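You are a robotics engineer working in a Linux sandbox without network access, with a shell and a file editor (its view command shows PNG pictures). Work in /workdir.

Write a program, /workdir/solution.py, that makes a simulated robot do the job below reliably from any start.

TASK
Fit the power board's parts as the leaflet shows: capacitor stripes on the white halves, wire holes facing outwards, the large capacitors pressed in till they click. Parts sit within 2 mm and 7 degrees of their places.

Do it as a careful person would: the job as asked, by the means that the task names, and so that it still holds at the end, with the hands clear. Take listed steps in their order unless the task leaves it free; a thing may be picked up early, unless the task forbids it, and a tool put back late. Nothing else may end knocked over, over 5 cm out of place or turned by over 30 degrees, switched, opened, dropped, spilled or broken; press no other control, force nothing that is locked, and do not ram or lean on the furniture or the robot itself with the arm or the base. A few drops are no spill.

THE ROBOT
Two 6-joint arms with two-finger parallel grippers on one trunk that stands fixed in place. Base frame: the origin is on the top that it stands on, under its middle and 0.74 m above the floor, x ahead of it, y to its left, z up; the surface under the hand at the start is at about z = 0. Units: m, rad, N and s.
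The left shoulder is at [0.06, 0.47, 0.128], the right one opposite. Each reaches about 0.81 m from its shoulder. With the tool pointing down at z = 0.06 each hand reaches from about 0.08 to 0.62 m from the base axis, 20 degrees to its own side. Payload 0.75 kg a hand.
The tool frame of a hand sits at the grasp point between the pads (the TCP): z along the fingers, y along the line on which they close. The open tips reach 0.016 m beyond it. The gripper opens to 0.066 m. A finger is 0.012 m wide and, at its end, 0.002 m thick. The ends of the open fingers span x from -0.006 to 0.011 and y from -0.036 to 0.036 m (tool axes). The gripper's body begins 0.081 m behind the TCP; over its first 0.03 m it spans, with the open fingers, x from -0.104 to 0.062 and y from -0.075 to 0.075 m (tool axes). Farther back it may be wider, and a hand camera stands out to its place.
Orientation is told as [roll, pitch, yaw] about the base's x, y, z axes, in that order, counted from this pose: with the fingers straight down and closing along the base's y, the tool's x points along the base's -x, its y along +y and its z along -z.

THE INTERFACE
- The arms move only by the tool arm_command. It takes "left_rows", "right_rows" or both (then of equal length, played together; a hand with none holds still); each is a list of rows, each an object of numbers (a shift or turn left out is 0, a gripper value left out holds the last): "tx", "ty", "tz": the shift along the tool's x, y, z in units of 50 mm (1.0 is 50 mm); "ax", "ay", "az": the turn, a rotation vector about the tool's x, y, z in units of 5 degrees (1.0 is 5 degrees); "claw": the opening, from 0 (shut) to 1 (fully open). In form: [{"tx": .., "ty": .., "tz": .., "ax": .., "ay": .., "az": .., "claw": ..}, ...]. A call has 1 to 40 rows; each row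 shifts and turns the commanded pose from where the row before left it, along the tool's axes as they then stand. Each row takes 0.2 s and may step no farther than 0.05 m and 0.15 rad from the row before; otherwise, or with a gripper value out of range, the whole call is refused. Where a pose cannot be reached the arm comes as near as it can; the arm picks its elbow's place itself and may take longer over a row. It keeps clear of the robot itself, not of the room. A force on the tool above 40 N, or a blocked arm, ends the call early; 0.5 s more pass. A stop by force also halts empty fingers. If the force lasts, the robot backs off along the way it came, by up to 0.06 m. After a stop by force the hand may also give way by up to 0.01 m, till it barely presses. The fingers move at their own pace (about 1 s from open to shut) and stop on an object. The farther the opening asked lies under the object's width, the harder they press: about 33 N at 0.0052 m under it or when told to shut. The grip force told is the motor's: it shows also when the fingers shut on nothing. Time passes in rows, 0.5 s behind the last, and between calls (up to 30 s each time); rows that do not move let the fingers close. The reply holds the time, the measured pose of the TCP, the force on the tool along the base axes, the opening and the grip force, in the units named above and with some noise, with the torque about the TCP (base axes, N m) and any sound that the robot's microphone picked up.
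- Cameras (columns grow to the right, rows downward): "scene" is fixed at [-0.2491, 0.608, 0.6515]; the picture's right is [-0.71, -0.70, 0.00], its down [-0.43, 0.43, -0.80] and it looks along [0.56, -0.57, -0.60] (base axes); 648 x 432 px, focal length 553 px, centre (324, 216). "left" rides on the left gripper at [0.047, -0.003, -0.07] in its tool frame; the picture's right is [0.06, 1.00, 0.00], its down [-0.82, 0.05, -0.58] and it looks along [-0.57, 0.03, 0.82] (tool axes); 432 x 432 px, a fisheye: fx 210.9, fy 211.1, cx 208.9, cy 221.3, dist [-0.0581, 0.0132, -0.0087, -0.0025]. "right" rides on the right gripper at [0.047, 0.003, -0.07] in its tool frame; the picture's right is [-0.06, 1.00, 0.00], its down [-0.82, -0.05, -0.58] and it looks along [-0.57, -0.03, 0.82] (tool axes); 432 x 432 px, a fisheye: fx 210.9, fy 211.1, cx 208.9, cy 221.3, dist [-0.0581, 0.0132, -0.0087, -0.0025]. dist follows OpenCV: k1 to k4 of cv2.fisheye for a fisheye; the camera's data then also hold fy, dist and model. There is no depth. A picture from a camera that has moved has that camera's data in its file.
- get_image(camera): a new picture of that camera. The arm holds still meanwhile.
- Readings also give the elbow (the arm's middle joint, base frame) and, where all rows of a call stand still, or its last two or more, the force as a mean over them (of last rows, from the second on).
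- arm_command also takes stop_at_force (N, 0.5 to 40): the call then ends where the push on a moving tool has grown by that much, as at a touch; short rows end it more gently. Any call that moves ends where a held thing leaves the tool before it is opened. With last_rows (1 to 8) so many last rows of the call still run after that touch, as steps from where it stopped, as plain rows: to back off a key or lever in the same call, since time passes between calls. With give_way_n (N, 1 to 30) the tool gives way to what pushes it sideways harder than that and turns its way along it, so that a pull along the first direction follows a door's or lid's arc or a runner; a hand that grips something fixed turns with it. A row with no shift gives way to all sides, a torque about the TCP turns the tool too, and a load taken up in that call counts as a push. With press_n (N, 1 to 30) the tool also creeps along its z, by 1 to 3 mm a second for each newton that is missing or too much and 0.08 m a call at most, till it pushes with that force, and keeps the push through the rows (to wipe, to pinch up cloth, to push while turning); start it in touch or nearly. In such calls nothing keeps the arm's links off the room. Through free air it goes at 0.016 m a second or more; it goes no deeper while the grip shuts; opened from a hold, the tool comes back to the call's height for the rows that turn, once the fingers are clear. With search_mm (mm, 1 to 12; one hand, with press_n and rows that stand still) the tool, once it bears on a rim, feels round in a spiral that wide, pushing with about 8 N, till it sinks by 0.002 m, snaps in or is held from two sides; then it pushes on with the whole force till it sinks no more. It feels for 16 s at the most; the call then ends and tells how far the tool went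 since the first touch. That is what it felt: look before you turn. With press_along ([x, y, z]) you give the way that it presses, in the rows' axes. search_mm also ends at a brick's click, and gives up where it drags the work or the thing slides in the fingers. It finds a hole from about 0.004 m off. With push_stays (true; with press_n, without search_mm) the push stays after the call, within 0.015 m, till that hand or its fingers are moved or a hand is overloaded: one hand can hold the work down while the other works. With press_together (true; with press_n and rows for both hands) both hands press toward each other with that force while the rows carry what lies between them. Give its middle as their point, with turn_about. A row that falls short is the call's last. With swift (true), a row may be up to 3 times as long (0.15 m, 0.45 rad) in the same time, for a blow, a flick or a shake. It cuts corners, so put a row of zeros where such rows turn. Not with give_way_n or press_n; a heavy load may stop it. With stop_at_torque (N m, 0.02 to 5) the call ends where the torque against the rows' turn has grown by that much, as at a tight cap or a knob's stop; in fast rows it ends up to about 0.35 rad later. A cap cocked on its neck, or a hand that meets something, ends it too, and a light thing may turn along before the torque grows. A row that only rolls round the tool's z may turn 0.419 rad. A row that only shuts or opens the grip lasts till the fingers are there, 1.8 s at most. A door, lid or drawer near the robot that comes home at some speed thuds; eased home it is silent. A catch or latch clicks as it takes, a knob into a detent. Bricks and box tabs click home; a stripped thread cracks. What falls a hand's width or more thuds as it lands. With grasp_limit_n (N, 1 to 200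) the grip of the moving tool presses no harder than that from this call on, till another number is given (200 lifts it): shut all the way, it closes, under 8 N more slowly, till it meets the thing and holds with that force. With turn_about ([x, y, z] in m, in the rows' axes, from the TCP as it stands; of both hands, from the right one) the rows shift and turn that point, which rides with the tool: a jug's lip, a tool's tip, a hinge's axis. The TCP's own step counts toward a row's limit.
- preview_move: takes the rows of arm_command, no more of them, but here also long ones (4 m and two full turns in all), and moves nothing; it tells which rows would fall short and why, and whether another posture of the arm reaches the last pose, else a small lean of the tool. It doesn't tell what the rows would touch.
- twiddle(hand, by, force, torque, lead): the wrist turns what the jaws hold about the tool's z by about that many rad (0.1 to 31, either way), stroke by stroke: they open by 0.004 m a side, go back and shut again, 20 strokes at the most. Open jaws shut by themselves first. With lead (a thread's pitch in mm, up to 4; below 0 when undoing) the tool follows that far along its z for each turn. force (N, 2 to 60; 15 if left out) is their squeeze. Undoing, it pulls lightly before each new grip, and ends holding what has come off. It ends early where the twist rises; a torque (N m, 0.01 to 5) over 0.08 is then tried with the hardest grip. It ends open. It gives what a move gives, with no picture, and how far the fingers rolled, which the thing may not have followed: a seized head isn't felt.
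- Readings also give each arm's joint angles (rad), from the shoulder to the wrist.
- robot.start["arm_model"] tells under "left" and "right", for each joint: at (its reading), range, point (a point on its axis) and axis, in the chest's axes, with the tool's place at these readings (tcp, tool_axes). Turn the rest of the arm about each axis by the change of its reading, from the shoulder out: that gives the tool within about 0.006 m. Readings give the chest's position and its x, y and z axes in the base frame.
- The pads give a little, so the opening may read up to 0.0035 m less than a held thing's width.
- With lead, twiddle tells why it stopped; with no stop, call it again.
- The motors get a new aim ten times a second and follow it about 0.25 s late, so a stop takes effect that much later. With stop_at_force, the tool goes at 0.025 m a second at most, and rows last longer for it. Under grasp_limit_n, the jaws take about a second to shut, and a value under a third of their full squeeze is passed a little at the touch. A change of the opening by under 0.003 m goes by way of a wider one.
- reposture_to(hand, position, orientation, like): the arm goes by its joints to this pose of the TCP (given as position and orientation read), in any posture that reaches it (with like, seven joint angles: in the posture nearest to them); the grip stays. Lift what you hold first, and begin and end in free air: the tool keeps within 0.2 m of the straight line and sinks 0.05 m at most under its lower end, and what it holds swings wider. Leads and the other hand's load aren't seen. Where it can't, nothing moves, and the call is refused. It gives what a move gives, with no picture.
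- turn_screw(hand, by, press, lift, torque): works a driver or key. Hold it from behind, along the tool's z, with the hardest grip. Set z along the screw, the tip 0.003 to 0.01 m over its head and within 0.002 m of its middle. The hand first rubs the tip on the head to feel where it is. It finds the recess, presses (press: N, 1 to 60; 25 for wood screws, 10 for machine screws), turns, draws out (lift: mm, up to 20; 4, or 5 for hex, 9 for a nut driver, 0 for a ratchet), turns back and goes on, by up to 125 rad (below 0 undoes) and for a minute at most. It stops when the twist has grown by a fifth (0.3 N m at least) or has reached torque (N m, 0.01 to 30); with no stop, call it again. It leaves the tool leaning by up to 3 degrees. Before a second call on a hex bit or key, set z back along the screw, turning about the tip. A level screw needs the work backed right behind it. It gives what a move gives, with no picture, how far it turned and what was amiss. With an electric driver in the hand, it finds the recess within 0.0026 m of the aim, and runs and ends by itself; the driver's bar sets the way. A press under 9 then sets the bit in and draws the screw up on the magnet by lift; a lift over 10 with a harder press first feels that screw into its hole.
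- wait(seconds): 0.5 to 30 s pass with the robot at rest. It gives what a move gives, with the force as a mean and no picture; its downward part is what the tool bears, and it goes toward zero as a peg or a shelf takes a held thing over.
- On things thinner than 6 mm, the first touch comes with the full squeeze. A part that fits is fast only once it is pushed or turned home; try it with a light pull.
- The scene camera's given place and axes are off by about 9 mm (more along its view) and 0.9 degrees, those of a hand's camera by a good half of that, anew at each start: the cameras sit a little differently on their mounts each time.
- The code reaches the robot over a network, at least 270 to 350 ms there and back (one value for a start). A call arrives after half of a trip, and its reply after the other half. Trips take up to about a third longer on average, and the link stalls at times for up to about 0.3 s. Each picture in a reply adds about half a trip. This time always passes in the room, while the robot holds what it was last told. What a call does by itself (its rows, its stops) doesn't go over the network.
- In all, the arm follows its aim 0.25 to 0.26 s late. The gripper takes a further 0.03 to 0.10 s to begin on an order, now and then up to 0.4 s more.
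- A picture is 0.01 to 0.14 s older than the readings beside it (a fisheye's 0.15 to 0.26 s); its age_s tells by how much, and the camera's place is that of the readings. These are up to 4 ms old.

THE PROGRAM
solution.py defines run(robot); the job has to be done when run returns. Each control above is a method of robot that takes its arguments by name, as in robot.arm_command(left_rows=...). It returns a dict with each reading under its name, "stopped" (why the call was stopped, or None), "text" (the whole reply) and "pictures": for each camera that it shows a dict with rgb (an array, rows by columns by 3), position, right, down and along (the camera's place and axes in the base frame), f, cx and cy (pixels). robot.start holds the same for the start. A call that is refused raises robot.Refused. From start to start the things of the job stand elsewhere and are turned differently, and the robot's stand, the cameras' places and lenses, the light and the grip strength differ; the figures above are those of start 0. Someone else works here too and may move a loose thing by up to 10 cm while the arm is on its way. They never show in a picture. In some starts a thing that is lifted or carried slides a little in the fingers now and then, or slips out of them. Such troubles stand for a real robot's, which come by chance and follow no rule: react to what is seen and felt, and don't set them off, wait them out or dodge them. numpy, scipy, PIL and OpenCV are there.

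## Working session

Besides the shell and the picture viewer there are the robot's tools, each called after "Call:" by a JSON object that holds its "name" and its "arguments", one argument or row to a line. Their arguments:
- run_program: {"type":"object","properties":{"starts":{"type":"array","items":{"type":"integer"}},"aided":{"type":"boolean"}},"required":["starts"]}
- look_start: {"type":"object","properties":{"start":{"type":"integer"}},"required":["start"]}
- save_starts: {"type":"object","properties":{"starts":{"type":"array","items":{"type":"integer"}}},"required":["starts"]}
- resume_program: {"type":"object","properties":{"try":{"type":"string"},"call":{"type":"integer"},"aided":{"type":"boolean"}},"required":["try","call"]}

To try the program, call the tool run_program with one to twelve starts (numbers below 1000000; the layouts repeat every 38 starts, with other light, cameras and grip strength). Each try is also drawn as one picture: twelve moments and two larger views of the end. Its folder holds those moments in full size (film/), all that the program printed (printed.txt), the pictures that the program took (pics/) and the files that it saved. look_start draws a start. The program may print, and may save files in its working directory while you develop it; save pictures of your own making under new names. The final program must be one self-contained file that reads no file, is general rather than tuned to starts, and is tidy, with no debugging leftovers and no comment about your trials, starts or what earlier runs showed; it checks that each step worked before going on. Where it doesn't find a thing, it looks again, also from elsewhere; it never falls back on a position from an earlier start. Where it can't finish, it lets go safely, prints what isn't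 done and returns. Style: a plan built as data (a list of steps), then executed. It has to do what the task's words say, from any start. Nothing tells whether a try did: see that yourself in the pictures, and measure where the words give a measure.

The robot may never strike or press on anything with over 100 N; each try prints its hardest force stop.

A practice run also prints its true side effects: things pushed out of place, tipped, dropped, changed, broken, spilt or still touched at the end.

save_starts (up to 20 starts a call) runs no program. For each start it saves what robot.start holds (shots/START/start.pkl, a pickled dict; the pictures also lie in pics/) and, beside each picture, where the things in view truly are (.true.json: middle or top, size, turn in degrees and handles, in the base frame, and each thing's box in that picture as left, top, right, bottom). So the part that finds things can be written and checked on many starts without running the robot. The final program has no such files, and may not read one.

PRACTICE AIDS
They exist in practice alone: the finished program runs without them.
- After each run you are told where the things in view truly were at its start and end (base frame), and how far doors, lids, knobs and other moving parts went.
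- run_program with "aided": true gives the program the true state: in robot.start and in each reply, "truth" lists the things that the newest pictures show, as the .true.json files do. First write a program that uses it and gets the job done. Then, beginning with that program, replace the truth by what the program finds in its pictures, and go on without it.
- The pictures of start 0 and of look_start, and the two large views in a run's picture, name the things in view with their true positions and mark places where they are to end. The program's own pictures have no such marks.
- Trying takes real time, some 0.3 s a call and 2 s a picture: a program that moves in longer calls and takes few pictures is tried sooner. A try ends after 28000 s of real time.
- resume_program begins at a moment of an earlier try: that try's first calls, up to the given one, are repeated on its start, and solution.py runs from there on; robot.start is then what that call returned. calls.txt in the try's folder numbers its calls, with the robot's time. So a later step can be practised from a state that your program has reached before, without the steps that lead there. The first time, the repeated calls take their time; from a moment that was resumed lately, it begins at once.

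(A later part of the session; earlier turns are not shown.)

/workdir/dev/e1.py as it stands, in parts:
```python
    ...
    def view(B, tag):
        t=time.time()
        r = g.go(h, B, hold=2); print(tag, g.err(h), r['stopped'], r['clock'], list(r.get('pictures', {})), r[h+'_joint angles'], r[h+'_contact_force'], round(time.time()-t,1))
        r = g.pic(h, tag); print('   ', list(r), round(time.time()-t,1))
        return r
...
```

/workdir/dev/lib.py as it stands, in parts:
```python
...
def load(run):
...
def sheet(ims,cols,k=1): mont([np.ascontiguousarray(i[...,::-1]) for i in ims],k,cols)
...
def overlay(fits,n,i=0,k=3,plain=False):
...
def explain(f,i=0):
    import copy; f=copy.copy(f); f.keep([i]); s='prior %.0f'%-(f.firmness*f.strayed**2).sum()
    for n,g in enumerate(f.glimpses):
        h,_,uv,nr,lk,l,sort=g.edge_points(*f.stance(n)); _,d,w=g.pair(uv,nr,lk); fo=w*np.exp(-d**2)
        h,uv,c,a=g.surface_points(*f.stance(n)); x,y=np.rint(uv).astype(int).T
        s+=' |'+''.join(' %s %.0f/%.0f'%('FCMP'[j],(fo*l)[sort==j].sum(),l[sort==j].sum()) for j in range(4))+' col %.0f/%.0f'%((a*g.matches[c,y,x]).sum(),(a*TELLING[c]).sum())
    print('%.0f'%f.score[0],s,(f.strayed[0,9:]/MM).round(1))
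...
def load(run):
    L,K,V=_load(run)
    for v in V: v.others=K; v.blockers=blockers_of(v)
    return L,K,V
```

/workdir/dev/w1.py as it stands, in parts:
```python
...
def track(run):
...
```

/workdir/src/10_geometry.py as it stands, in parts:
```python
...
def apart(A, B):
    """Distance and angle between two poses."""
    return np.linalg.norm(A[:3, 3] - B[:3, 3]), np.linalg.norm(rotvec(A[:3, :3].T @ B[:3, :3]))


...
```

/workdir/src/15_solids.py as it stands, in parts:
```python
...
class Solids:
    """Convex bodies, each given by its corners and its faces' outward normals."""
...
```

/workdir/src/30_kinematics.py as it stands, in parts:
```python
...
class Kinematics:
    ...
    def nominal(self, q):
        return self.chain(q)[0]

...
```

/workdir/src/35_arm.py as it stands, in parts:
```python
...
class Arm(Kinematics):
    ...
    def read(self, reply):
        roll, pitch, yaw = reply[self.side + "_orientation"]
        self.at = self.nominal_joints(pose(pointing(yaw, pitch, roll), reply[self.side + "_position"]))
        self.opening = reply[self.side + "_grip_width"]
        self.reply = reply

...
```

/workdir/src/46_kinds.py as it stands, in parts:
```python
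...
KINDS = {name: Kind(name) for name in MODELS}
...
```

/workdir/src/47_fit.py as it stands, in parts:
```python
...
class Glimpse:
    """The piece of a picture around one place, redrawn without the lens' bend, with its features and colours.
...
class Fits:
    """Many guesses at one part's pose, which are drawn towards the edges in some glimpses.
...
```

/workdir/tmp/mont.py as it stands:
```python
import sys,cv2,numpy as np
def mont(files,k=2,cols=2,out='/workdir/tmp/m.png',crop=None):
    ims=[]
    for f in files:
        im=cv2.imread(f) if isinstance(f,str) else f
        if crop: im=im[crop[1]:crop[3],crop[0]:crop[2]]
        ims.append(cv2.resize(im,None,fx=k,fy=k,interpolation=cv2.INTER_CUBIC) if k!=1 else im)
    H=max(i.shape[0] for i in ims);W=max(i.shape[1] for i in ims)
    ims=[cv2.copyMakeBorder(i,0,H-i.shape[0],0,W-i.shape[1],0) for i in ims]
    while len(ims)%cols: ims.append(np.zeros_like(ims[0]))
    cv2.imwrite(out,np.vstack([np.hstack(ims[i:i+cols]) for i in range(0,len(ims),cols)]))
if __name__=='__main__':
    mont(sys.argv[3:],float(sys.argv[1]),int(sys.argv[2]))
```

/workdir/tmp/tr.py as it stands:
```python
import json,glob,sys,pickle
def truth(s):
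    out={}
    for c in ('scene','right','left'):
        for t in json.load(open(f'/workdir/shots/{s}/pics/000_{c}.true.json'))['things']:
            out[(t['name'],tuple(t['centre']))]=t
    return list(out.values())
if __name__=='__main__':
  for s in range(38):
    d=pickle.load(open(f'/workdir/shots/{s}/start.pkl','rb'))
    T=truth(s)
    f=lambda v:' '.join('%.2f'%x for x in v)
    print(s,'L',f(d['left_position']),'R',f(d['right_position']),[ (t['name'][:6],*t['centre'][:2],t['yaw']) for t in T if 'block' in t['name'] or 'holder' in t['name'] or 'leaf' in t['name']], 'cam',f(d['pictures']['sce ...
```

```bash
cd /workdir/dev; cat > w7.py <<'EOF'
exec(open('lib.py').read())
np.set_printoptions(formatter={'float':lambda x:'%6.1f'%x})
OO=[pickle.load(open(f'/workdir/runs/020_start{s}/log.pkl','rb'))['extra']['out'] for s in (1,2,3)]
for k in range(40):
    print(OO[0][k]['var'],*[(O[k]['q1']-O[0]['q0'])*1e3 for O in OO])
EOF
python w7.py
```

```text
0 [  -1.4    0.0    0.3   -0.7   -7.5   -3.2] [   0.1    0.1   -0.5   -0.3   -3.2    0.2] [  -0.8    0.4   -0.7   -1.0   -4.1   -0.6]
0 [  -2.0    0.5   -0.8    1.4   -5.9   -4.3] [   0.1   -1.1    1.4   -0.3   -4.0    0.2] [  -2.4    1.1    6.3   -0.9  -11.8   -2.2]
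1 [  -3.4    1.6   -3.0    1.1   -2.0   -5.7] [   0.1   -1.2    4.7    0.3   -6.3    0.1] [  -2.8    1.2    7.8   -1.3  -10.6   -4.6]
1 [  -3.7    1.2   -3.0    0.3   -1.0   -5.8] [   0.1   -0.7    3.6   -0.0   -2.9    0.2] [  -3.3    1.2    1.1   -2.1   -3.2   -4.9]
2 [  -3.7    1.9   -4.9   -0.8   -2.8   -5.5] [   0.2   -1.0    3.4   -0.3   -6.0    0.3] [  -2.8    0.9    2.6   -2.2   -9.4   -4.3]
2 [  -3.4    1.0   -4.5    1.1   -0.0   -5.7] [   0.1   -0.5    1.5   -1.6    0.2    0.4] [  -4.0    1.9    1.0   -0.8   -2.2   -5.9]
3 [  -3.5    1.2   -5.1    1.4   -2.4   -5.8] [  -0.4   -2.7    4.1   -1.0   -5.8   -0.1] [  -5.4    4.2    2.9    0.5   -4.8   -7.5]
3 [  -2.9    0.9   -4.9   -0.2   -1.0   -4.8] [  -0.2   -1.5   -0.8   -1.6   -2.8    0.1] [  -5.0    4.7    0.7    0.4   -8.2   -7.1]
4 [  -3.3    1.6   -5.4    0.1   -4.0   -5.3] [  -0.9   -1.4    0.9   -1.0   -3.9   -0.7] [  -5.8    4.1    7.8   -0.8  -11.3   -7.7]
4 [  -3.2    1.0   -3.7   -0.2   -2.3   -5.1] [  -1.0   -0.6   -1.4   -1.3    0.4   -0.7] [  -6.2    4.5    6.1    0.5   -8.4   -8.4]
5 [  -3.4    1.6   -6.2   -0.2   -0.5   -5.3] [  -1.1   -1.6   -0.4   -1.6   -3.1   -0.8] [  -6.3    5.3    3.0   -0.8   -7.7   -8.1]
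5 [  -4.3    1.3   -5.7    1.4   -1.9   -6.6] [  -1.0   -0.6   -2.3   -2.9    2.7   -0.4] [  -5.5    5.8    0.9   -0.5   -2.5   -5.4]
6 [  -4.4    1.0   -5.1    1.4   -2.2   -6.7] [  -1.2   -0.6   -2.8   -2.9    3.0   -0.6] [  -5.4    6.0    0.2   -0.5   -1.9   -7.3]
6 [  -4.3    1.3   -5.9    1.4   -1.7   -6.6] [  -0.9   -1.8   -3.4   -2.9    4.9   -0.3] [  -5.2    5.4    0.9   -1.1   -2.8   -4.9]
7 [  -4.5    1.4   -6.1    1.4   -1.6   -6.8] [  -0.7   -2.0   -3.5   -3.5    4.4    0.0] [  -5.3    5.8   -0.1   -1.1   -2.2   -5.0]
7 [  -4.5    1.3   -6.3    1.4   -1.3   -6.8] [  -0.7   -2.0   -3.5   -3.5    4.4    0.0] [  -5.2    5.6   -1.9   -1.1   -0.3   -5.0]
0 [  -4.5    1.3   -6.3    1.4   -1.3   -6.8] [  -1.7   -0.8   -0.1   -1.6   -4.3   -1.3] [  -5.7    5.1   -1.7   -0.5   -5.5   -5.6]
0 [  -4.1    1.0   -5.1   -1.5   -2.5   -5.7] [  -1.6   -0.6   -0.0   -1.9   -1.7   -1.1] [  -5.8    6.4   -4.2   -0.3    0.6   -5.8]
1 [  -4.1    0.8   -1.7   -0.5   -7.7   -5.0] [  -1.4   -1.1    2.6   -1.9   -3.8   -0.9] [  -5.9    6.8   -5.2    0.3   -4.4   -6.0]
1 [  -4.9    1.5   -3.2    3.2   -0.8   -6.6] [  -1.0   -0.7    2.2   -2.9   -1.8   -0.4] [  -5.8    7.3   -5.5    0.5    0.3   -5.9]
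2 [  -4.2    2.7   -5.9   -0.8   -2.6   -5.0] [  -0.9   -0.6    1.1   -2.9   -0.8   -0.3] [  -5.5    7.2   -5.5    0.0   -1.6   -5.5]
2 [  -4.1    1.7   -4.6   -1.0   -1.5   -4.9] [  -0.6   -0.1   -0.5   -4.5    1.5    0.4] [  -5.6    7.0   -1.1    0.0   -5.9   -5.6]
3 [  -4.0    2.4   -6.1   -0.8   -2.1   -4.8] [  -1.1   -1.8    1.7   -3.2   -3.8   -0.3] [  -5.8    5.5    3.8   -1.7  -13.0   -7.5]
3 [  -4.6    2.0   -5.3    0.3    0.5   -4.7] [  -0.8   -1.4    0.3   -4.5    2.0    0.2] [  -5.9    6.0    2.3   -0.8   -7.6   -7.8]
4 [  -3.6    2.3   -6.2    2.0   -1.6   -5.1] [  -2.0   -2.5    1.8    1.4   -5.5   -4.3] [  -5.5    5.9    3.7   -0.9  -14.0   -5.4]
4 [  -3.4    1.8   -5.8   -0.2   -1.1   -2.3] [  -2.5   -1.1   -1.6    1.6    1.4   -2.8] [  -5.4    5.2    4.9   -1.3  -11.7   -5.2]
5 [  -3.5    1.1   -4.6   -0.2   -1.5   -2.5] [  -3.1   -2.1    1.2    1.9   -3.1   -3.5] [  -4.7    5.3    3.0   -3.4   -4.4   -6.0]
5 [  -3.5    2.7  -10.6    1.1    4.5   -2.8] [  -2.6   -1.0   -1.7    0.3   -0.1   -2.6] [  -4.8    6.0   -0.2   -2.9   -6.1   -6.2]
6 [  -4.6    3.0  -11.4    1.1    5.0   -3.8] [  -2.3   -2.1   -0.3   -1.0   -2.0   -2.0] [  -5.2    6.7   -1.3   -1.6   -4.1   -6.9]
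6 [  -4.5    3.2  -12.2    1.1    5.5   -3.7] [  -2.3   -2.2   -0.7   -1.0   -1.5   -2.0] [  -4.8    5.1    4.7   -1.8   -7.2   -6.5]
7 [  -5.1    2.3  -10.7    2.7    3.7   -4.7] [  -2.3   -2.2   -0.7   -1.0   -1.5   -2.0] [  -4.8    5.1    4.7   -1.8   -7.2   -6.5]
7 [  -4.9    2.2  -10.5    2.7    3.6   -4.5] [  -2.1   -2.7    0.1   -1.0   -1.8   -1.9] [  -4.9    5.5    3.5   -1.8   -6.3   -6.6]
0 [  -4.8    1.5   -5.0    1.4   -2.8   -4.1] [  -2.2   -2.6    4.7   -0.8   -7.9   -2.0] [  -5.5    5.4    3.5   -1.2  -10.5   -7.3]
0 [  -4.4    1.1   -4.3   -0.2   -1.9   -3.4] [  -2.1   -3.2    5.7   -1.0   -6.9   -1.8] [  -5.4    4.6    2.9   -1.8   -4.8   -7.1]
1 [  -4.7    1.8   -4.1    0.1   -5.6   -1.7] [  -2.8   -2.2    6.1    0.3   -6.7   -2.8] [  -5.7    4.6    3.2   -0.9  -12.2   -7.5]
1 [  -4.1    1.5   -3.6    1.1   -1.4   -8.3] [  -2.5   -2.3    3.6   -1.0    0.8   -2.3] [  -5.7    5.2    1.5   -1.0   -4.7   -7.5]
2 [  -4.5    2.6   -2.0    0.4   -4.9  -10.6] [  -3.0   -2.4    3.3    0.3   -3.7   -3.1] [  -5.6    5.5    0.8   -2.9   -6.5   -7.0]
2 [  -4.3    1.9   -4.5    0.8   -4.4  -10.5] [  -3.0   -1.9    2.1   -0.0   -0.3   -3.0] [  -5.1    5.6    0.9   -2.9   -6.8   -6.5]
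3 [  -4.3    1.7   -3.9    0.4   -2.1  -10.4] [  -3.0   -2.2    2.0   -0.3   -3.4   -2.9] [  -6.3    5.9    3.8    2.0  -13.7   -8.8]
3 [  -4.7    2.1   -5.2    1.5    1.8  -11.0] [  -3.2   -2.1    1.1   -0.0    1.0   -3.2] [  -6.0    5.0    1.2    1.1   -3.2   -8.3]
```

```bash
cd /workdir; grep -il "click" runs/*/printed.txt runs/*/calls.txt | head; grep -l "press 28\|press 22" runs/*/printed.txt; for f in $(grep -l "press 22" runs/*/printed.txt); do grep -B3 -A3 "press" $f | cut -c1-200 | tail -40; done; python - <<'EOF'
import pickle,glob,collections
C=collections.Counter()
for f in glob.glob('/workdir/runs/01[0-8]*/log.pkl')+glob.glob('/workdir/runs/00*/log.pkl'):
    try: L=pickle.load(open(f,'rb'))
    except Exception as e: continue
    for e in L['log']:
        for l in e['rep'].get('text','').split('\n'):
            if not l.startswith(('left','right','chest','clock')):
                import re; C[re.sub(r'[-\d.]+','#',l)[:150]]+=1
        for k in e['rep']:
            if not k.startswith(('left','right')): C['KEY '+k]+=1
for k,v in C.most_common(60): print(v,k)
EOF
```

```text
4614 KEY stopped
4614 KEY text
4614 KEY truth
4614 KEY pictures
3170 KEY clock
3170 KEY chest position
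3170 KEY chest axes
1444 taken
1444 KEY taken
457 stops so far: #, the hardest at # N
457 KEY stops so far
22 the right tool went since the first touch: [#, #, #]
22 KEY the right tool went since the first touch
13 the left tool went since the first touch: [#, #, #]
13 KEY the left tool went since the first touch
10 KEY stopped in row 5 (right hand)
9 stopped in row # (right hand): it sank and bears again, or is held from two sides; the commanded pose is now the measured one
6 KEY heard
6 stopped in row # (left hand): it sank and bears again, or is held from two sides; the commanded pose is now the measured one
6 KEY stopped in row 5 (left hand)
4 stopped in row # (left hand): the held thing left the tool; the commanded pose is now the measured one
4 heard: thud
2 stopped in row # (right hand): the force on the tool passed its limit at # N (the readings are from after the stop); the commanded pose is now the mea
2 stopped in row # (right hand): the force on the tool passed its limit at # N (the readings are from after the stop) (hand on the other arm); the comma
2 heard: snap
1 KEY stopped in row 3 (left hand)
1 KEY stopped in row 8 (left hand)
1 KEY stopped in row 2 (right hand)
1 KEY stopped in row 10 (left hand)
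1 KEY stopped in row 16 (right hand)
1 KEY stopped in row 14 (right hand)
1 KEY stopped in row 21 (left hand)
1 stopped in row # (left hand): the force on the tool passed its limit at # N (the readings are from after the stop); the commanded pose is now the meas
1 KEY stopped in row 6 (left hand)
```

```bash
cd /workdir; python - <<'EOF'
import pickle,glob
for f in sorted(glob.glob('/workdir/runs/0*/log.pkl')):
    try: L=pickle.load(open(f,'rb'))
    except Exception as e: continue
    for e in L['log']:
        r=e['rep']
        if 'heard' in r: print(f,r['clock'],repr(r['heard']),{k:(v if 'rows' not in k else len(v)) for k,v in e['args'].items()},r['right_contact_force'],r['left_contact_force'],r['right_position'],r['left_position'], r['stopped'])
        elif r.get('stopped') and 'left the' in r['stopped']: print(f,r['clock'],repr(r['stopped']),r['left_grip_width'],r['left_grip_force'])
EOF
grep -l "large" runs/00*/printed.txt runs/01[0-2]*/printed.txt
```

```text
/workdir/runs/010_start9/log.pkl 196.1 'stopped in row 21 (left hand): the held thing left the tool; the commanded pose is now the measured one' 0.0 24.8
/workdir/runs/011_start0/log.pkl 482.4 'thud' {'right_rows': 13} [-0.5, 0.4, -2.4] [1.3, -0.1, -4.4] [0.2132, -0.1849, 0.3019] [0.3477, 0.4394, 0.0554] None
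/workdir/runs/011_start0/log.pkl 485.0 'thud' {'left_rows': 17} [0.4, 0.5, 2.2] [4.6, -1.3, 0.3] [0.213, -0.1844, 0.3027] [0.3768, 0.2744, 0.1838] stopped in row 10 (left hand): the held thing left the tool; the commanded pose is now the measured one
/workdir/runs/012_start6/log.pkl 133.6 'stopped in row 3 (left hand): the held thing left the tool; the commanded pose is now the measured one' 0.0 15.4
/workdir/runs/012_start6/log.pkl 184.5 'stopped in row 8 (left hand): the held thing left the tool; the commanded pose is now the measured one' 0.0 22.0
/workdir/runs/018_start21/log.pkl 397.2 'thud' {'right_rows': 1} [0.9, 1.5, -1.5] [-0.9, 1.0, 0.6] [0.1306, 0.0006, 0.093] [0.1562, 0.064, 0.107] None
/workdir/runs/018_start21/log.pkl 1812.5 'thud' {'right_rows': 1} [0.8, 3.5, -2.0] [0.2, -1.6, -2.9] [0.1319, -0.0023, 0.1241] [0.262, 0.3655, 0.2033] None
/workdir/runs/018_start25/log.pkl 1617.4 'snap' {'right_rows': 5, 'press_n': 10, 'press_along': [0.013999542671148424, -0.008998996526804763, 0.9998615058429389], 'search_mm': 4} [-1.4, 0.3, 1.4] [-0.2, -0.4, -0.8] [0.3141, -0.0008, 0.0455] [0.1471, 0.0518, 0.101] stopped in row 5 (right hand): it sank and bears again, or is held from two sides; the commanded pose is now the measured one
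/workdir/runs/018_start25/log.pkl 1770.0 'snap' {'left_rows': 5, 'press_n': 10, 'press_along': [0.053973759826109635, 0.06286656282247893, 0.996561402287446], 'search_mm': 4} [0.5, 0.1, 0.3] [-0.8, 0.0, 1.9] [0.1516, -0.0671, 0.1015] [0.3137, -0.0535, 0.0561] stopped in row 5 (left hand): it sank and bears again, or is held from two sides; the commanded pose is now the measured one
runs/006_start0/printed.txt
runs/010_start9/printed.txt
runs/011_start0/printed.txt
runs/012_start0/printed.txt
runs/012_start6/printed.txt
```

```bash
cd /workdir/dev; cat >> lib.py <<'EOF'
def kept(run):
    L,K,V=load(run); by={v.call:v for v in V}; out=[]
    for what,call,p in L['extra'].get('kept',[]):
        if not isinstance(p,dict) or 'glimpses' not in p: continue
        def make(p=p):
            G=[]
            for c,P,B,centre,radius,slide,frame,swayed in p['glimpses']:
                v=by[c]; v.pose=P; v.blockers=Solids(*B); G.append(Glimpse(v,centre,radius,slide,frame,swayed)); G[-1].view=v
            f=Fits(KINDS[p['kind']],G,p['R'],p['centre'],[1]*6); f.strayed,f.firmness,f.score,f.share=p['strayed'],p['firmness'],p['score'],p['share']; return f
        out.append((what,by[p['glimpses'][0][0]].read['clock'],p['kind'],make))
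    return L,K,V,out
def fit(im,n=260): return cv2.resize(im,(n,n),interpolation=cv2.INTER_AREA)
EOF
cat > h1.py <<'EOF'
exec(open('lib.py').read())
ims=[]
for run,ts in (('018_start25',(380,491)),('018_start21',(380,))):
    L,K,V,KP=kept(run)
    for what,t,kind,make in KP:
        if what=='held' and any(abs(t-x)<20 for x in ts):
            f=make(); print(run,t,kind,f.score,f.R[0][:,2],f.centre[0])
            for i in range(2): explain(f,i)
            ims+=[fit(overlay(f,n,plain=True)) for n in range(5)]+[fit(overlay(f,n)) for n in range(5)]
sheet(ims[:20],5)
EOF
python h1.py
```

```text
018_start25 379.9 buzzer [656.456 628.94  600.019 600.019] [ 0.006  0.067 -0.998] [0.002 0.    0.011]
656 prior -6 | F 18/66 C 105/137 M 9/29 P 0/0 col 1937/2134 | F 0/0 C 38/97 M 0/0 P 2/24 col 668/842 | F 0/0 C 30/117 M 0/0 P 9/24 col 796/993 | F 0/0 C 9/101 M 0/0 P 16/25 col 668/940 | F 0/0 C 52/110 M 0/0 P 15/25 col 700/911 [-0.1 -0.1  0.1  0.1 -0.  -0.1  0.  -0.  -0.1  0. ]
629 prior -3 | F 15/65 C 90/121 M 20/28 P 0/0 col 1995/2180 | F 0/0 C 50/93 M 0/0 P 5/23 col 423/574 | F 0/0 C 50/102 M 0/0 P 9/23 col 702/826 | F 0/0 C 27/78 M 0/0 P 18/24 col 230/254 | F 0/0 C 40/100 M 0/0 P 15/24 col 488/646 [ 0.1 -0.1  0.1  0.  -0.1 -0.1  0.1 -0.  -0.   0. ]
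018_start25 491.0 buzzer [566.124 566.124 562.764 562.764] [ 0.04  -0.041 -0.998] [0.002 0.    0.014]
566 prior -7 | F 21/71 C 86/121 M 14/28 P 0/0 col 1734/2008 | F 0/0 C 44/103 M 0/0 P 8/23 col 546/776 | F 0/0 C 56/114 M 0/0 P 1/24 col 692/869 | F 0/0 C 44/99 M 0/0 P 8/24 col 415/529 | F 0/0 C 35/110 M 0/0 P 12/21 col 557/718 [-0.  -0.1  0.1  0.2 -0.1 -0.1  0.1  0.  -0.1 -0.1]
566 prior -7 | F 21/71 C 86/121 M 14/28 P 0/0 col 1734/2008 | F 0/0 C 44/103 M 0/0 P 8/23 col 546/776 | F 0/0 C 56/114 M 0/0 P 1/24 col 692/869 | F 0/0 C 44/99 M 0/0 P 8/24 col 415/529 | F 0/0 C 35/110 M 0/0 P 12/21 col 557/718 [-0.  -0.1  0.1  0.2 -0.1 -0.1  0.1  0.  -0.1 -0.1]
018_start21 380.3 buzzer [705.258 699.061 685.022 665.822] [-0.98  -0.2    0.004] [-0.006 -0.     0.015]
705 prior -12 | F 15/52 C 44/115 M 0/0 P 6/23 col 773/1478 | F 7/58 C 37/140 M 5/21 P 0/0 col 1116/1387 | F 23/59 C 124/170 M 18/21 P 0/0 col 1521/1556 | F 6/35 C 83/107 M 0/0 P 1/9 col 926/951 | F 0/29 C 33/120 M 0/0 P 9/18 col 891/1018 [ 0.   0.  -0.   0.1 -0.   0.1  0.  -0.1  0.  -0.1]
699 prior -11 | F 9/48 C 48/113 M 0/0 P 0/23 col 789/1473 | F 7/57 C 44/139 M 5/20 P 0/0 col 1165/1398 | F 16/55 C 129/170 M 17/21 P 0/0 col 1522/1558 | F 6/36 C 84/102 M 0/0 P 2/9 col 928/964 | F 3/33 C 30/115 M 0/0 P 4/18 col 902/1032 [ 0.   0.  -0.1  0.1  0.   0.1  0.  -0.1  0.  -0. ]
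```

View /workdir/tmp/m.png

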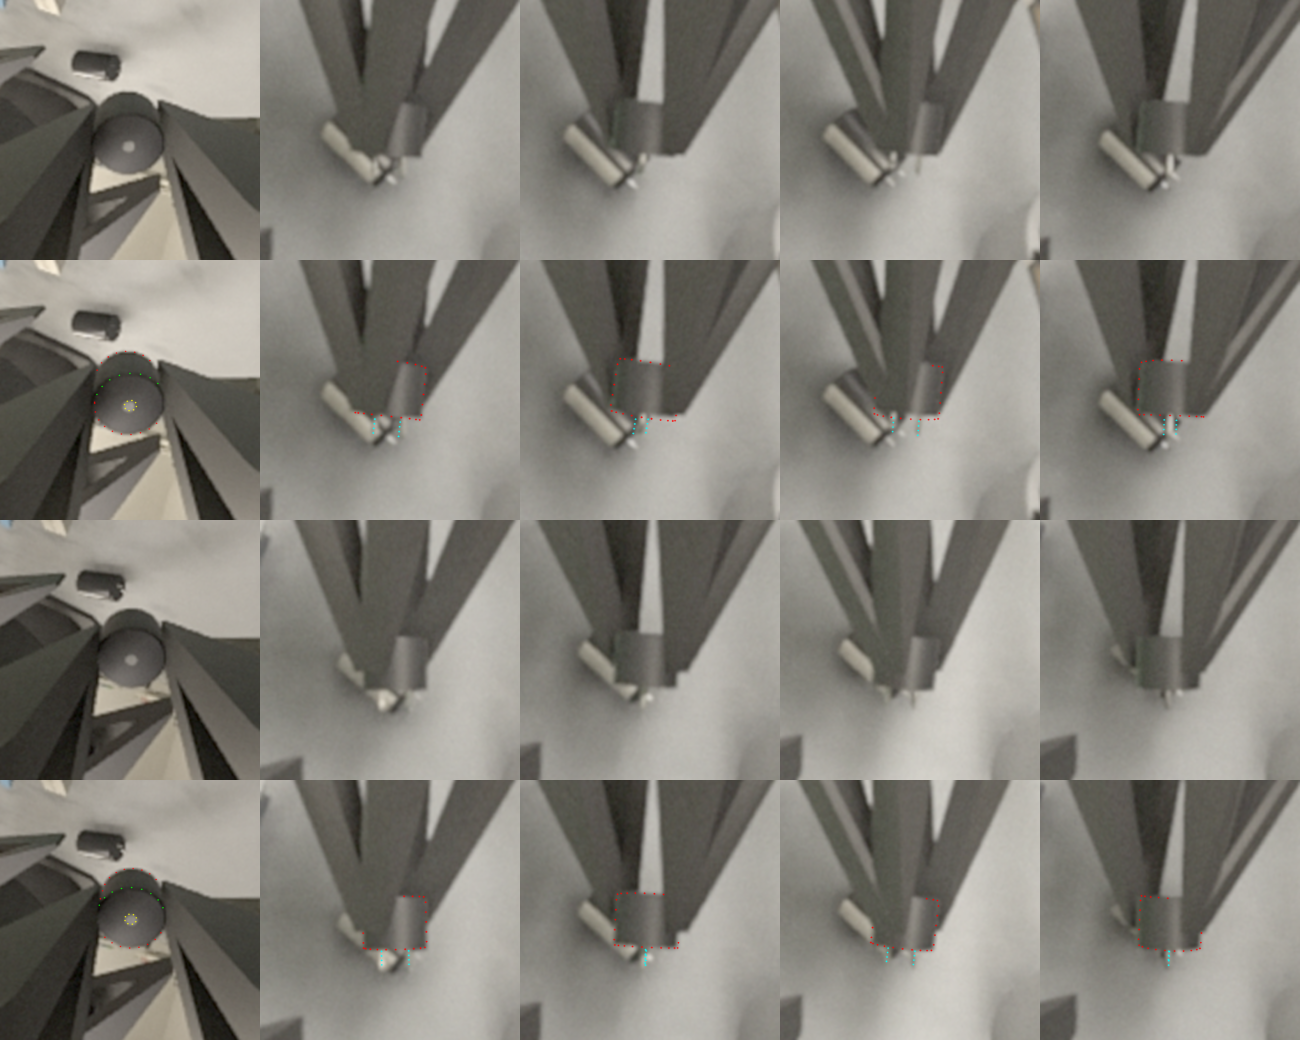

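```bash
cd /workdir/dev; cat > h2.py <<'EOF'
exec(open('lib.py').read())
ims=[]
L,K,V,KP=kept('018_start21')
for what,t,kind,make in KP:
    if (what=='spot' and 345<t<380) or (what=='trouble' and 1112<t<1121):
        f=make(); print(t,kind,f.score,f.centre[0],[ (x['centre'],x['tilt']) for x in f.glimpses[0].view.truth if x['name']==kind]); ims+=[fit(overlay(f,0,plain=True)),fit(overlay(f,0))]
ims+=[ims[0]*0]*(5-len(ims))
for what,t,kind,make in KP:
    if what=='held' and (1480<t<1510 or 1090<t<1112):
        f=make(); print(t,kind,f.score,f.R[0][:,2],f.centre[0])
        for i in range(2): explain(f,i)
        ims+=[fit(overlay(f,n,plain=True)) for n in range(5)]+[fit(overlay(f,n)) for n in range(5)]
sheet(ims[:25],5)
EOF
python h2.py; grep -n "force on the tool" -r /workdir/runs/018_start21/calls.txt | cut -c1-200
```

```text
360.7 buzzer [101.141] [0.163 0.033 0.013] [([0.154, 0.028, 0.009], 90)]
1120.2 power relay [5.305] [ 0.15  -0.001  0.083] [([0.397, -0.184, 0.016], 0), ([0.403, 0.0, 0.016], 0), ([0.147, -0.006, 0.083], 48)]
1097.8 power relay [668.025 386.822 382.546 277.074] [ 0.019  0.003 -1.   ] [ 0.001 -0.    -0.003]
668 prior -9 | F 54/66 C 282/389 M 46/132 P 0/0 col 721/2544 | F 17/56 C 85/108 M 0/0 P 6/10 col 321/450 | F 27/57 C 101/120 M 0/0 P 1/17 col 462/542 | F 42/57 C 86/132 M 0/0 P 3/27 col 286/386 | F 48/57 C 92/109 M 0/0 P 6/21 col 476/493 [ 0.2  0.3  0.1 -0.  -0.2 -0.1 -0.   0.1  0.1  0. ]
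387 prior -10 | F 52/66 C 284/389 M 0/0 P 1/48 col -1310/2483 | F 21/56 C 85/108 M 0/0 P 2/7 col 320/450 | F 27/57 C 101/120 M 0/0 P 0/18 col 462/542 | F 44/57 C 86/132 M 0/0 P 0/4 col 287/386 | F 48/57 C 92/109 M 0/0 P 0/11 col 482/493 [ 0.2  0.3  0.1 -0.  -0.2 -0.1  0.   0.1  0.1  0. ]
1496.2 heat sink [2516.24  2471.845 2180.081 2156.058] [-0.423 -0.062 -0.904] [0.002 0.001 0.004]
2516 prior -13 | F 38/209 C 255/719 M 0/0 P 0/0 col 6280/6614 | F 50/321 C 270/584 M 0/0 P 9/49 col 3901/3977 | F 65/293 C 189/483 M 0/0 P 0/19 col 2432/3348 | F 31/277 C 296/548 M 0/0 P 33/64 col 3370/3503 | F 74/513 C 303/581 M 0/0 P 23/69 col 3936/4048 [ 0.3  0.1 -0.2 -0.  -0.1 -0.1  0.1  0.1  0.2 -0. ]
2472 prior -13 | F 80/231 C 280/636 M 0/0 P 0/0 col 6569/7071 | F 28/259 C 233/524 M 0/0 P 8/31 col 3419/3478 | F 47/361 C 126/487 M 0/0 P 19/39 col 2625/3438 | F 151/307 C 259/639 M 0/0 P 47/67 col 3196/3549 | F 128/426 C 149/510 M 0/0 P 20/66 col 3623/3687 [ 0.   0.2 -0.  -0.1  0.2 -0.1 -0.3  0.2  0.2 -0.1]
```

View /workdir/tmp/m.png

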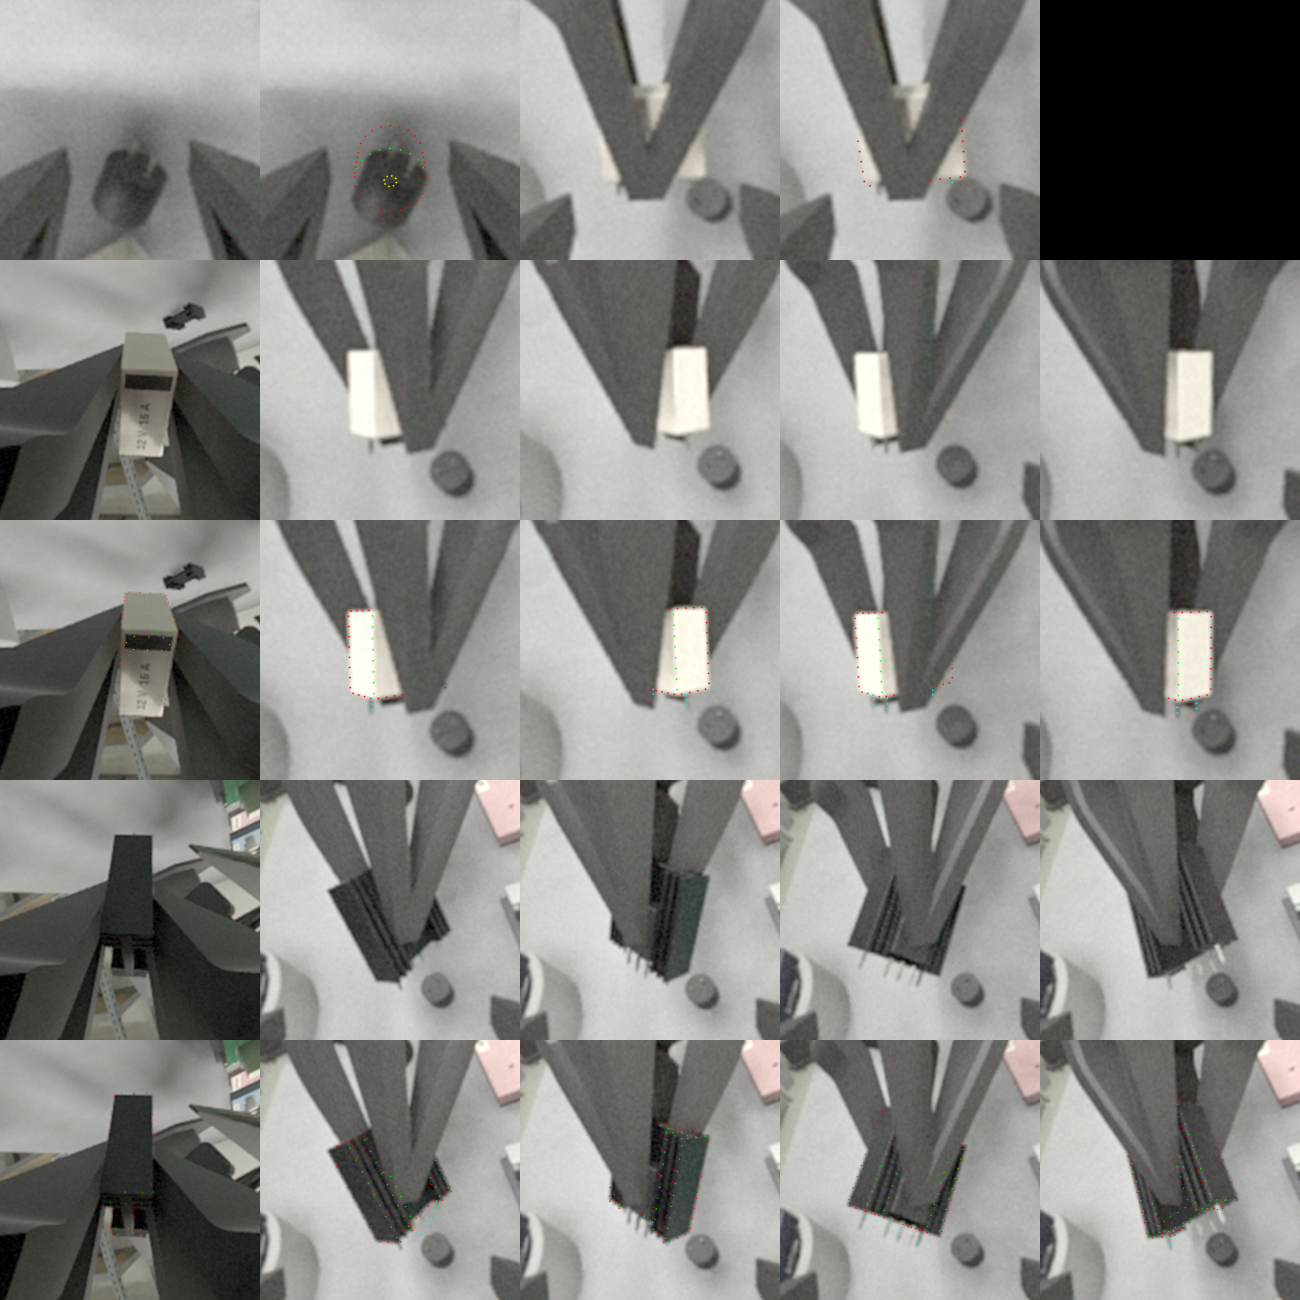

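```bash
cd /workdir/dev; python w1.py 018_start21 1060 1090 | cut -c1-200; python - <<'EOF'
import pickle
L=pickle.load(open('/workdir/runs/018_start21/log.pkl','rb'))
for e in L['log']:
    r=e['rep']
    if r.get('stopped') and 'passed' in r['stopped']: print(r['clock'],r['stopped'],e['args'].keys())
EOF
python w1.py 018_start21 470 492 | cut -c1-200
```

```text
1070.7 l cmd daim [-201.5  309.9 -453.6  622.6  414.3 -4684.3] dq [-206.1  274.2 -434.6  665.3  414.7 -4759.9] aim-q [  12.6  -50.4  -51.8  -12.4   73.1   10.5] [  -0.9    5.4   -1.3]
1071.9 l cmd daim [   0.0    0.0    0.0    0.0    0.0    0.0] dq [  -0.2    2.2   -1.9    1.1    1.5    0.4] aim-q [  12.8  -52.6  -49.8  -13.5   71.5   10.1] [  -0.8    5.1   -0.4]
1074.6 l cmd daim [   5.2   57.4   57.0  -11.4  -97.6   16.9] dq [   5.0   63.0   26.1  -10.1  -83.5    9.1] aim-q [  13.0  -58.1  -18.9  -14.8   57.5   17.9] [  -0.8    1.0   10.1]
1075.9 l cmd daim [   0.0  -17.5    4.5   -3.3   -5.0   10.0] dq [   2.1   -4.2    7.4   -4.5  -11.3   18.3] aim-q [  10.9  -71.4  -21.8  -13.6   63.8    9.6] [   1.1   -2.6    6.1]
1077.1 l cmd daim [   0.0   -2.7    0.0   -6.1   -6.1    5.6] dq [   1.4   -0.9    1.5   -3.6   -2.3    7.2] aim-q [   9.4  -73.2  -23.3  -16.0   60.0    8.0] [   0.1   -2.2    5.9]
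1078.3 l cmd daim [   0.0   -0.9    0.0   -5.2   -2.2    0.0] dq [   4.8   -0.9    1.5  -10.1   -3.5    6.0] aim-q [   4.6  -73.2  -24.8  -11.1   61.3    1.9] [  -0.2   -2.2    5.9]
1079.8 l cmd daim [   0.0    0.0    0.0    0.0    0.0    0.0] dq [   0.4   -0.7    2.3   -1.4  -11.3   -0.9] aim-q [   4.2  -72.4  -27.0   -9.7   72.7    2.9] [   0.0   -3.0    1.7]
1081.4 l cmd daim [   9.0  -38.4  -53.6    5.4   66.0   -2.6] dq [   3.1  -30.6  -29.5    6.9   61.0   -5.7] aim-q [  10.1  -80.2  -51.2  -11.2   77.6    5.9] [  -0.1    0.3   -3.2]
1087.0 l cmd daim [-292.5 -152.1  435.1 1438.9 -551.0  259.9] dq [-288.2 -154.4  408.4 1553.0 -471.1  115.7] aim-q [   5.8  -77.9  -24.5 -125.3   -2.3  150.2] [   0.9   -0.3    2.5]
365.9 stopped in row 2 (right hand): the force on the tool passed its limit at 47 N (the readings are from after the stop); the commanded pose is now the measured one dict_keys(['right_rows'])
 470.6 r cmd daim [   0.0    0.0    0.0    0.0    0.0    0.0] dq [  -0.0    0.3   -1.2   -0.9    0.5    1.1] aim-q [  -0.4   -6.9  -12.5   -0.8    0.1    2.1] [  -1.9   -2.7    0.5]
 473.1 r cmd daim [  67.2   68.2   -2.7   98.3 -123.0  -72.3] dq [  62.4   66.4   -0.9   90.5 -119.0  -71.8] aim-q [   4.4   -5.1  -14.2    7.1   -3.9    1.6] [  -1.1   -5.2    0.3]
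 474.3 r cmd daim [   7.7   11.5   -4.4   10.8   -8.6   -6.9] dq [   9.1   10.0   -3.1    9.2   -9.8   -4.5] aim-q [   3.1   -3.6  -15.5    8.7   -2.7   -0.8] [  -1.0   -4.3    0.2]
 475.6 r cmd daim [   0.0    0.0    0.0    0.0    0.0    0.0] dq [  -1.5    1.8   -2.9   10.8    2.1  -14.0] aim-q [   4.6   -5.4  -12.6   -2.1   -4.8   13.2] [  -1.0   -4.9    0.4]
 476.8 l cmd daim [   0.0    0.0    0.0    0.0    0.0    0.0] dq [  -0.9    0.6   -1.1  -16.9    2.8   17.3] aim-q [   8.3  -22.9   -1.7   28.3   -5.8  -24.3] [  -0.1    0.9   -2.6]
 478.3 l cmd daim [ -66.6 -112.4   59.4  -94.5   72.6   67.1] dq [ -64.8 -105.8   45.8  -85.5   74.0   57.0] aim-q [   6.5  -29.4   11.9   19.4   -7.2  -14.2] [   1.4   -5.2   -1.4]
 484.3 l cmd daim [-640.3 -502.6   28.4 -1088.2  816.0 -1581.9] dq [-628.6 -506.3   26.8 -1068.2  815.2 -1581.2] aim-q [  -5.1  -25.7   13.5   -0.7   -6.5  -14.9] [   3.9   -1.2    1.4]
 486.8 r cmd daim [   5.2   93.7  -33.4  255.8   17.9  442.8] dq [   5.4   91.3  -32.6  239.1   22.6  458.7] aim-q [   3.6   -4.6  -11.9    7.7   -5.4    2.1] [  -1.4   -3.0    0.7]
 491.9 l cmd daim [ 617.2  446.6  199.4 1410.6 -871.2 1247.8] dq [ 600.4  424.9  202.9 1381.4 -870.3 1261.0] aim-q [  13.5   -2.5    8.6   30.4   -8.5  -24.4] [   0.5   -0.4    1.8]
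```

```bash
cd /workdir/dev; cat > w8.py <<'EOF'
exec(open('w1.py').read().split("if __name__")[0])
np.set_printoptions(formatter={'float':lambda x:'%5.0f'%x})
for run in ('018_start21','018_start25','017_start21','017_start25'):
    L,K,T=track(run); prev={}
    for t in T:
        if t['kind']!='cmd': prev[t['h']]=0; continue
        k=K[t['h']]; d=apart(k.nominal(t['a1']),k.nominal(t['q1']+[0,-0.015,-0.006,0,0,0]))[0]*1e3
        if d-prev.get(t['h'],0)>9 and d>15: print(run,t['rep']['clock'],t['h'],'%.0f'%d,'q0',t['q0']*1e3,'q1',t['q1']*1e3,(t['a1']-t['q1'])*1e3,len(t['args'][t['h']+'_rows']),'dt %.1f'%t['dt'],t['rep']['stopped'])
        prev[t['h']]=d
EOF
python w8.py
```

```text
018_start21 332.9 right 25 q0 [ 1220   634  1257  -139  1204  -401] q1 [ 1217   646  1254  -139  1195  -400] [    2   -12   -98     3   132   -13] 1 dt 1.6 None
018_start21 334.3 right 51 q0 [ 1217   646  1254  -139  1195  -400] q1 [ 1219   610  1316  -140  1132  -395] [    4   -49  -124     3   166    -7] 3 dt 1.4 None
018_start21 704.6 right 17 q0 [  828   804  1016  -125  1332   375] q1 [  828   772   951  -128  1434   373] [    1   -36   -22     0     8    -2] 4 dt 1.7 None
018_start21 925.6 left 51 q0 [  969   944   842   198   922  2710] q1 [  973   943   832   191   943  2707] [    7   -74   -53   -12    65    14] 4 dt 1.0 None
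018_start21 1081.4 left 41 q0 [ 1430   442  1692     8  1020 -2606] q1 [ 1434   411  1662    15  1081 -2612] [   10   -80   -51   -11    78     6] 4 dt 1.6 None
018_start21 1118.7 left 41 q0 [ 1146   262  2074  1556   606  2235] q1 [ 1146   255  2010  1294   618   284] [    6   -91   -45  -109    23   128] 20 dt 6.4 None
018_start21 1252.7 left 37 q0 [ 1049    89  2274  1550   669  1550] q1 [ 1058   -11  2228  1351   676  1781] [   10   -89   -56  -115    18   150] 4 dt 1.7 None
018_start21 1336.7 left 49 q0 [  360   612  1355    55  1222   372] q1 [  360   600  1318    55  1281   368] [    2   -86   -53     4    74    -0] 4 dt 1.6 None
018_start21 1695.3 right 18 q0 [ 1007   895   883   436  1320  -863] q1 [ 1007   868   818   423  1407  -809] [    2   -35   -26     2    11     5] 4 dt 1.7 None
018_start21 1782.5 right 18 q0 [  749   709  1455   904   522  1661] q1 [  750   642  1437   787   578  1803] [    3   -40   -12    -6    -5     8] 4 dt 1.7 None
018_start25 223.5 left 15 q0 [  811   705  1200    66  1242  2629] q1 [  811   667  1147    65  1336  2631] [   -1   -35   -20    -0    10    -5] 4 dt 1.6 None
018_start25 1231.1 left 18 q0 [ 1234   798   939    52  1375  1216] q1 [ 1236   777   857    53  1479  1221] [    3   -32   -32    -1    14    -3] 3 dt 1.4 None
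018_start25 1257.0 right 17 q0 [  380   620  1323    15  1172 -1292] q1 [  380   571  1277    16  1269 -1300] [    2   -37   -24     2     6     3] 4 dt 1.6 None
```

```bash
cd /workdir/dev; python - <<'EOF'
import pickle
L=pickle.load(open('/workdir/runs/018_start21/log.pkl','rb'))
for e in L['log']:
    r=e['rep']
    if 'clock' in r and (920<r['clock']<933 or 329<r['clock']<335): print(r['clock'],e['kind'],{k:(v if 'rows' not in k else len(v)) for k,v in e['args'].items()},r['stopped'],[l for l in r['text'].split('\n') if not l.startswith(('left','right','chest','clock'))],r['left_position'],r['left_grip_width'],r['left_contact_force'], r['right_position'])
EOF
python w1.py 018_start21 918 935 | cut -c1-200; grep -n -i "refus" /workdir/runs/018_start21/calls.txt | head -5 | cut -c1-300
```

```text
331.3 arm_command {'right_rows': 5, 'press_n': 25, 'press_along': [-0.03384285659903249, 0.1299042323417125, 0.9909488137522179]} None [] [0.1534, 0.065, 0.1074] 0.0659 [0.2, 0.1, -0.1] [0.2633, 0.0096, 0.0419]
332.9 arm_command {'right_rows': 1} None [] [0.1534, 0.065, 0.1074] 0.0659 [0.2, 0.1, -0.7] [0.2651, 0.0106, 0.0367]
334.3 arm_command {'right_rows': 3} None [] [0.1533, 0.0651, 0.1074] 0.0659 [0.1, 0.9, -0.1] [0.2628, 0.0087, 0.038]
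920.9 arm_command {'left_rows': 2} None ['stops so far: 1, the hardest at 47 N'] [0.4094, -0.0843, 0.0131] 0.0277 [-7.9, 13.3, 4.6] [0.4203, -0.1142, 0.0663]
922.1 arm_command {'left_rows': 2} None ['stops so far: 1, the hardest at 47 N'] [0.4095, -0.0845, 0.0129] 0.0281 [-7.8, 14.2, 5.7] [0.4203, -0.1146, 0.0664]
923.4 arm_command {'left_rows': 2} None ['stops so far: 1, the hardest at 47 N'] [0.4094, -0.0845, 0.0129] 0.0284 [-7.2, 12.3, 3.9] [0.4204, -0.1146, 0.0664]
924.6 arm_command {'left_rows': 1} None ['stops so far: 1, the hardest at 47 N'] [0.4054, -0.0881, 0.0134] 0.0144 [-1.3, 2.0, 5.0] [0.4147, -0.109, 0.0671]
925.6 arm_command {'left_rows': 4} None ['stops so far: 1, the hardest at 47 N'] [0.4029, -0.0883, 0.0161] 0.0144 [-2.2, 2.4, -2.3] [0.4147, -0.1089, 0.0671]
929.1 arm_command {'left_rows': 13} None ['stops so far: 1, the hardest at 47 N'] [0.1475, -0.0061, 0.0837] 0.0144 [1.3, -0.6, 2.2] [0.4148, -0.1087, 0.0671]
 919.6 l cmd daim [  15.3  135.4 -170.5  -36.5   49.9   28.3] dq [   6.0  129.4 -161.0  -35.0   45.0   27.6] aim-q [  11.5  -17.5    3.2   -1.6  -20.0   -6.8] [  -6.7   10.3    1.8]
 920.9 l cmd daim [   3.7   11.7  -13.2   -6.9    0.0    5.5] dq [  -0.2    7.0   -9.5   -0.7    2.2    3.4] aim-q [  15.4  -12.8   -0.5   -7.8  -22.2   -4.7] [  -7.9   13.3    4.6]
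 922.1 l cmd daim [   9.9    0.0   -0.0  -34.3   -2.7   26.4] dq [   7.7   -1.0   -0.0  -31.6   -3.5   26.3] aim-q [  17.6  -11.8   -0.5  -10.5  -21.3   -4.6] [  -7.8   14.2    5.7]
 923.4 l cmd daim [   6.2    0.0    0.0  -19.7    0.0   14.4] dq [   5.4    1.2   -5.0  -22.7    4.4   21.9] aim-q [  18.4  -13.0    4.5   -7.5  -25.7  -12.1] [  -7.2   12.3    3.9]
 924.6 l cmd daim [   0.0    0.0    0.0    0.0    0.0    0.0] dq [   7.3    0.9   -2.0    3.9   -2.8  -18.9] aim-q [  11.1  -13.9    6.4  -11.4  -22.8    6.8] [  -1.3    2.0    5.0]
 925.6 l cmd daim [   0.0  -60.9  -70.1   -7.2  108.0    4.4] dq [   4.1   -0.9  -10.5   -6.4   20.4   -3.2] aim-q [   7.0  -73.9  -53.3  -12.2   64.8   14.4] [  -2.2    2.4   -2.3]
 929.1 l cmd daim [ 176.1 -690.6 1274.5 1270.0 -402.3 -368.7] dq [ 177.4 -685.5 1238.4 1369.4 -332.5 -488.2] aim-q [   5.7  -78.9  -17.2 -111.6   -5.0  133.9] [   1.3   -0.6    2.2]
```

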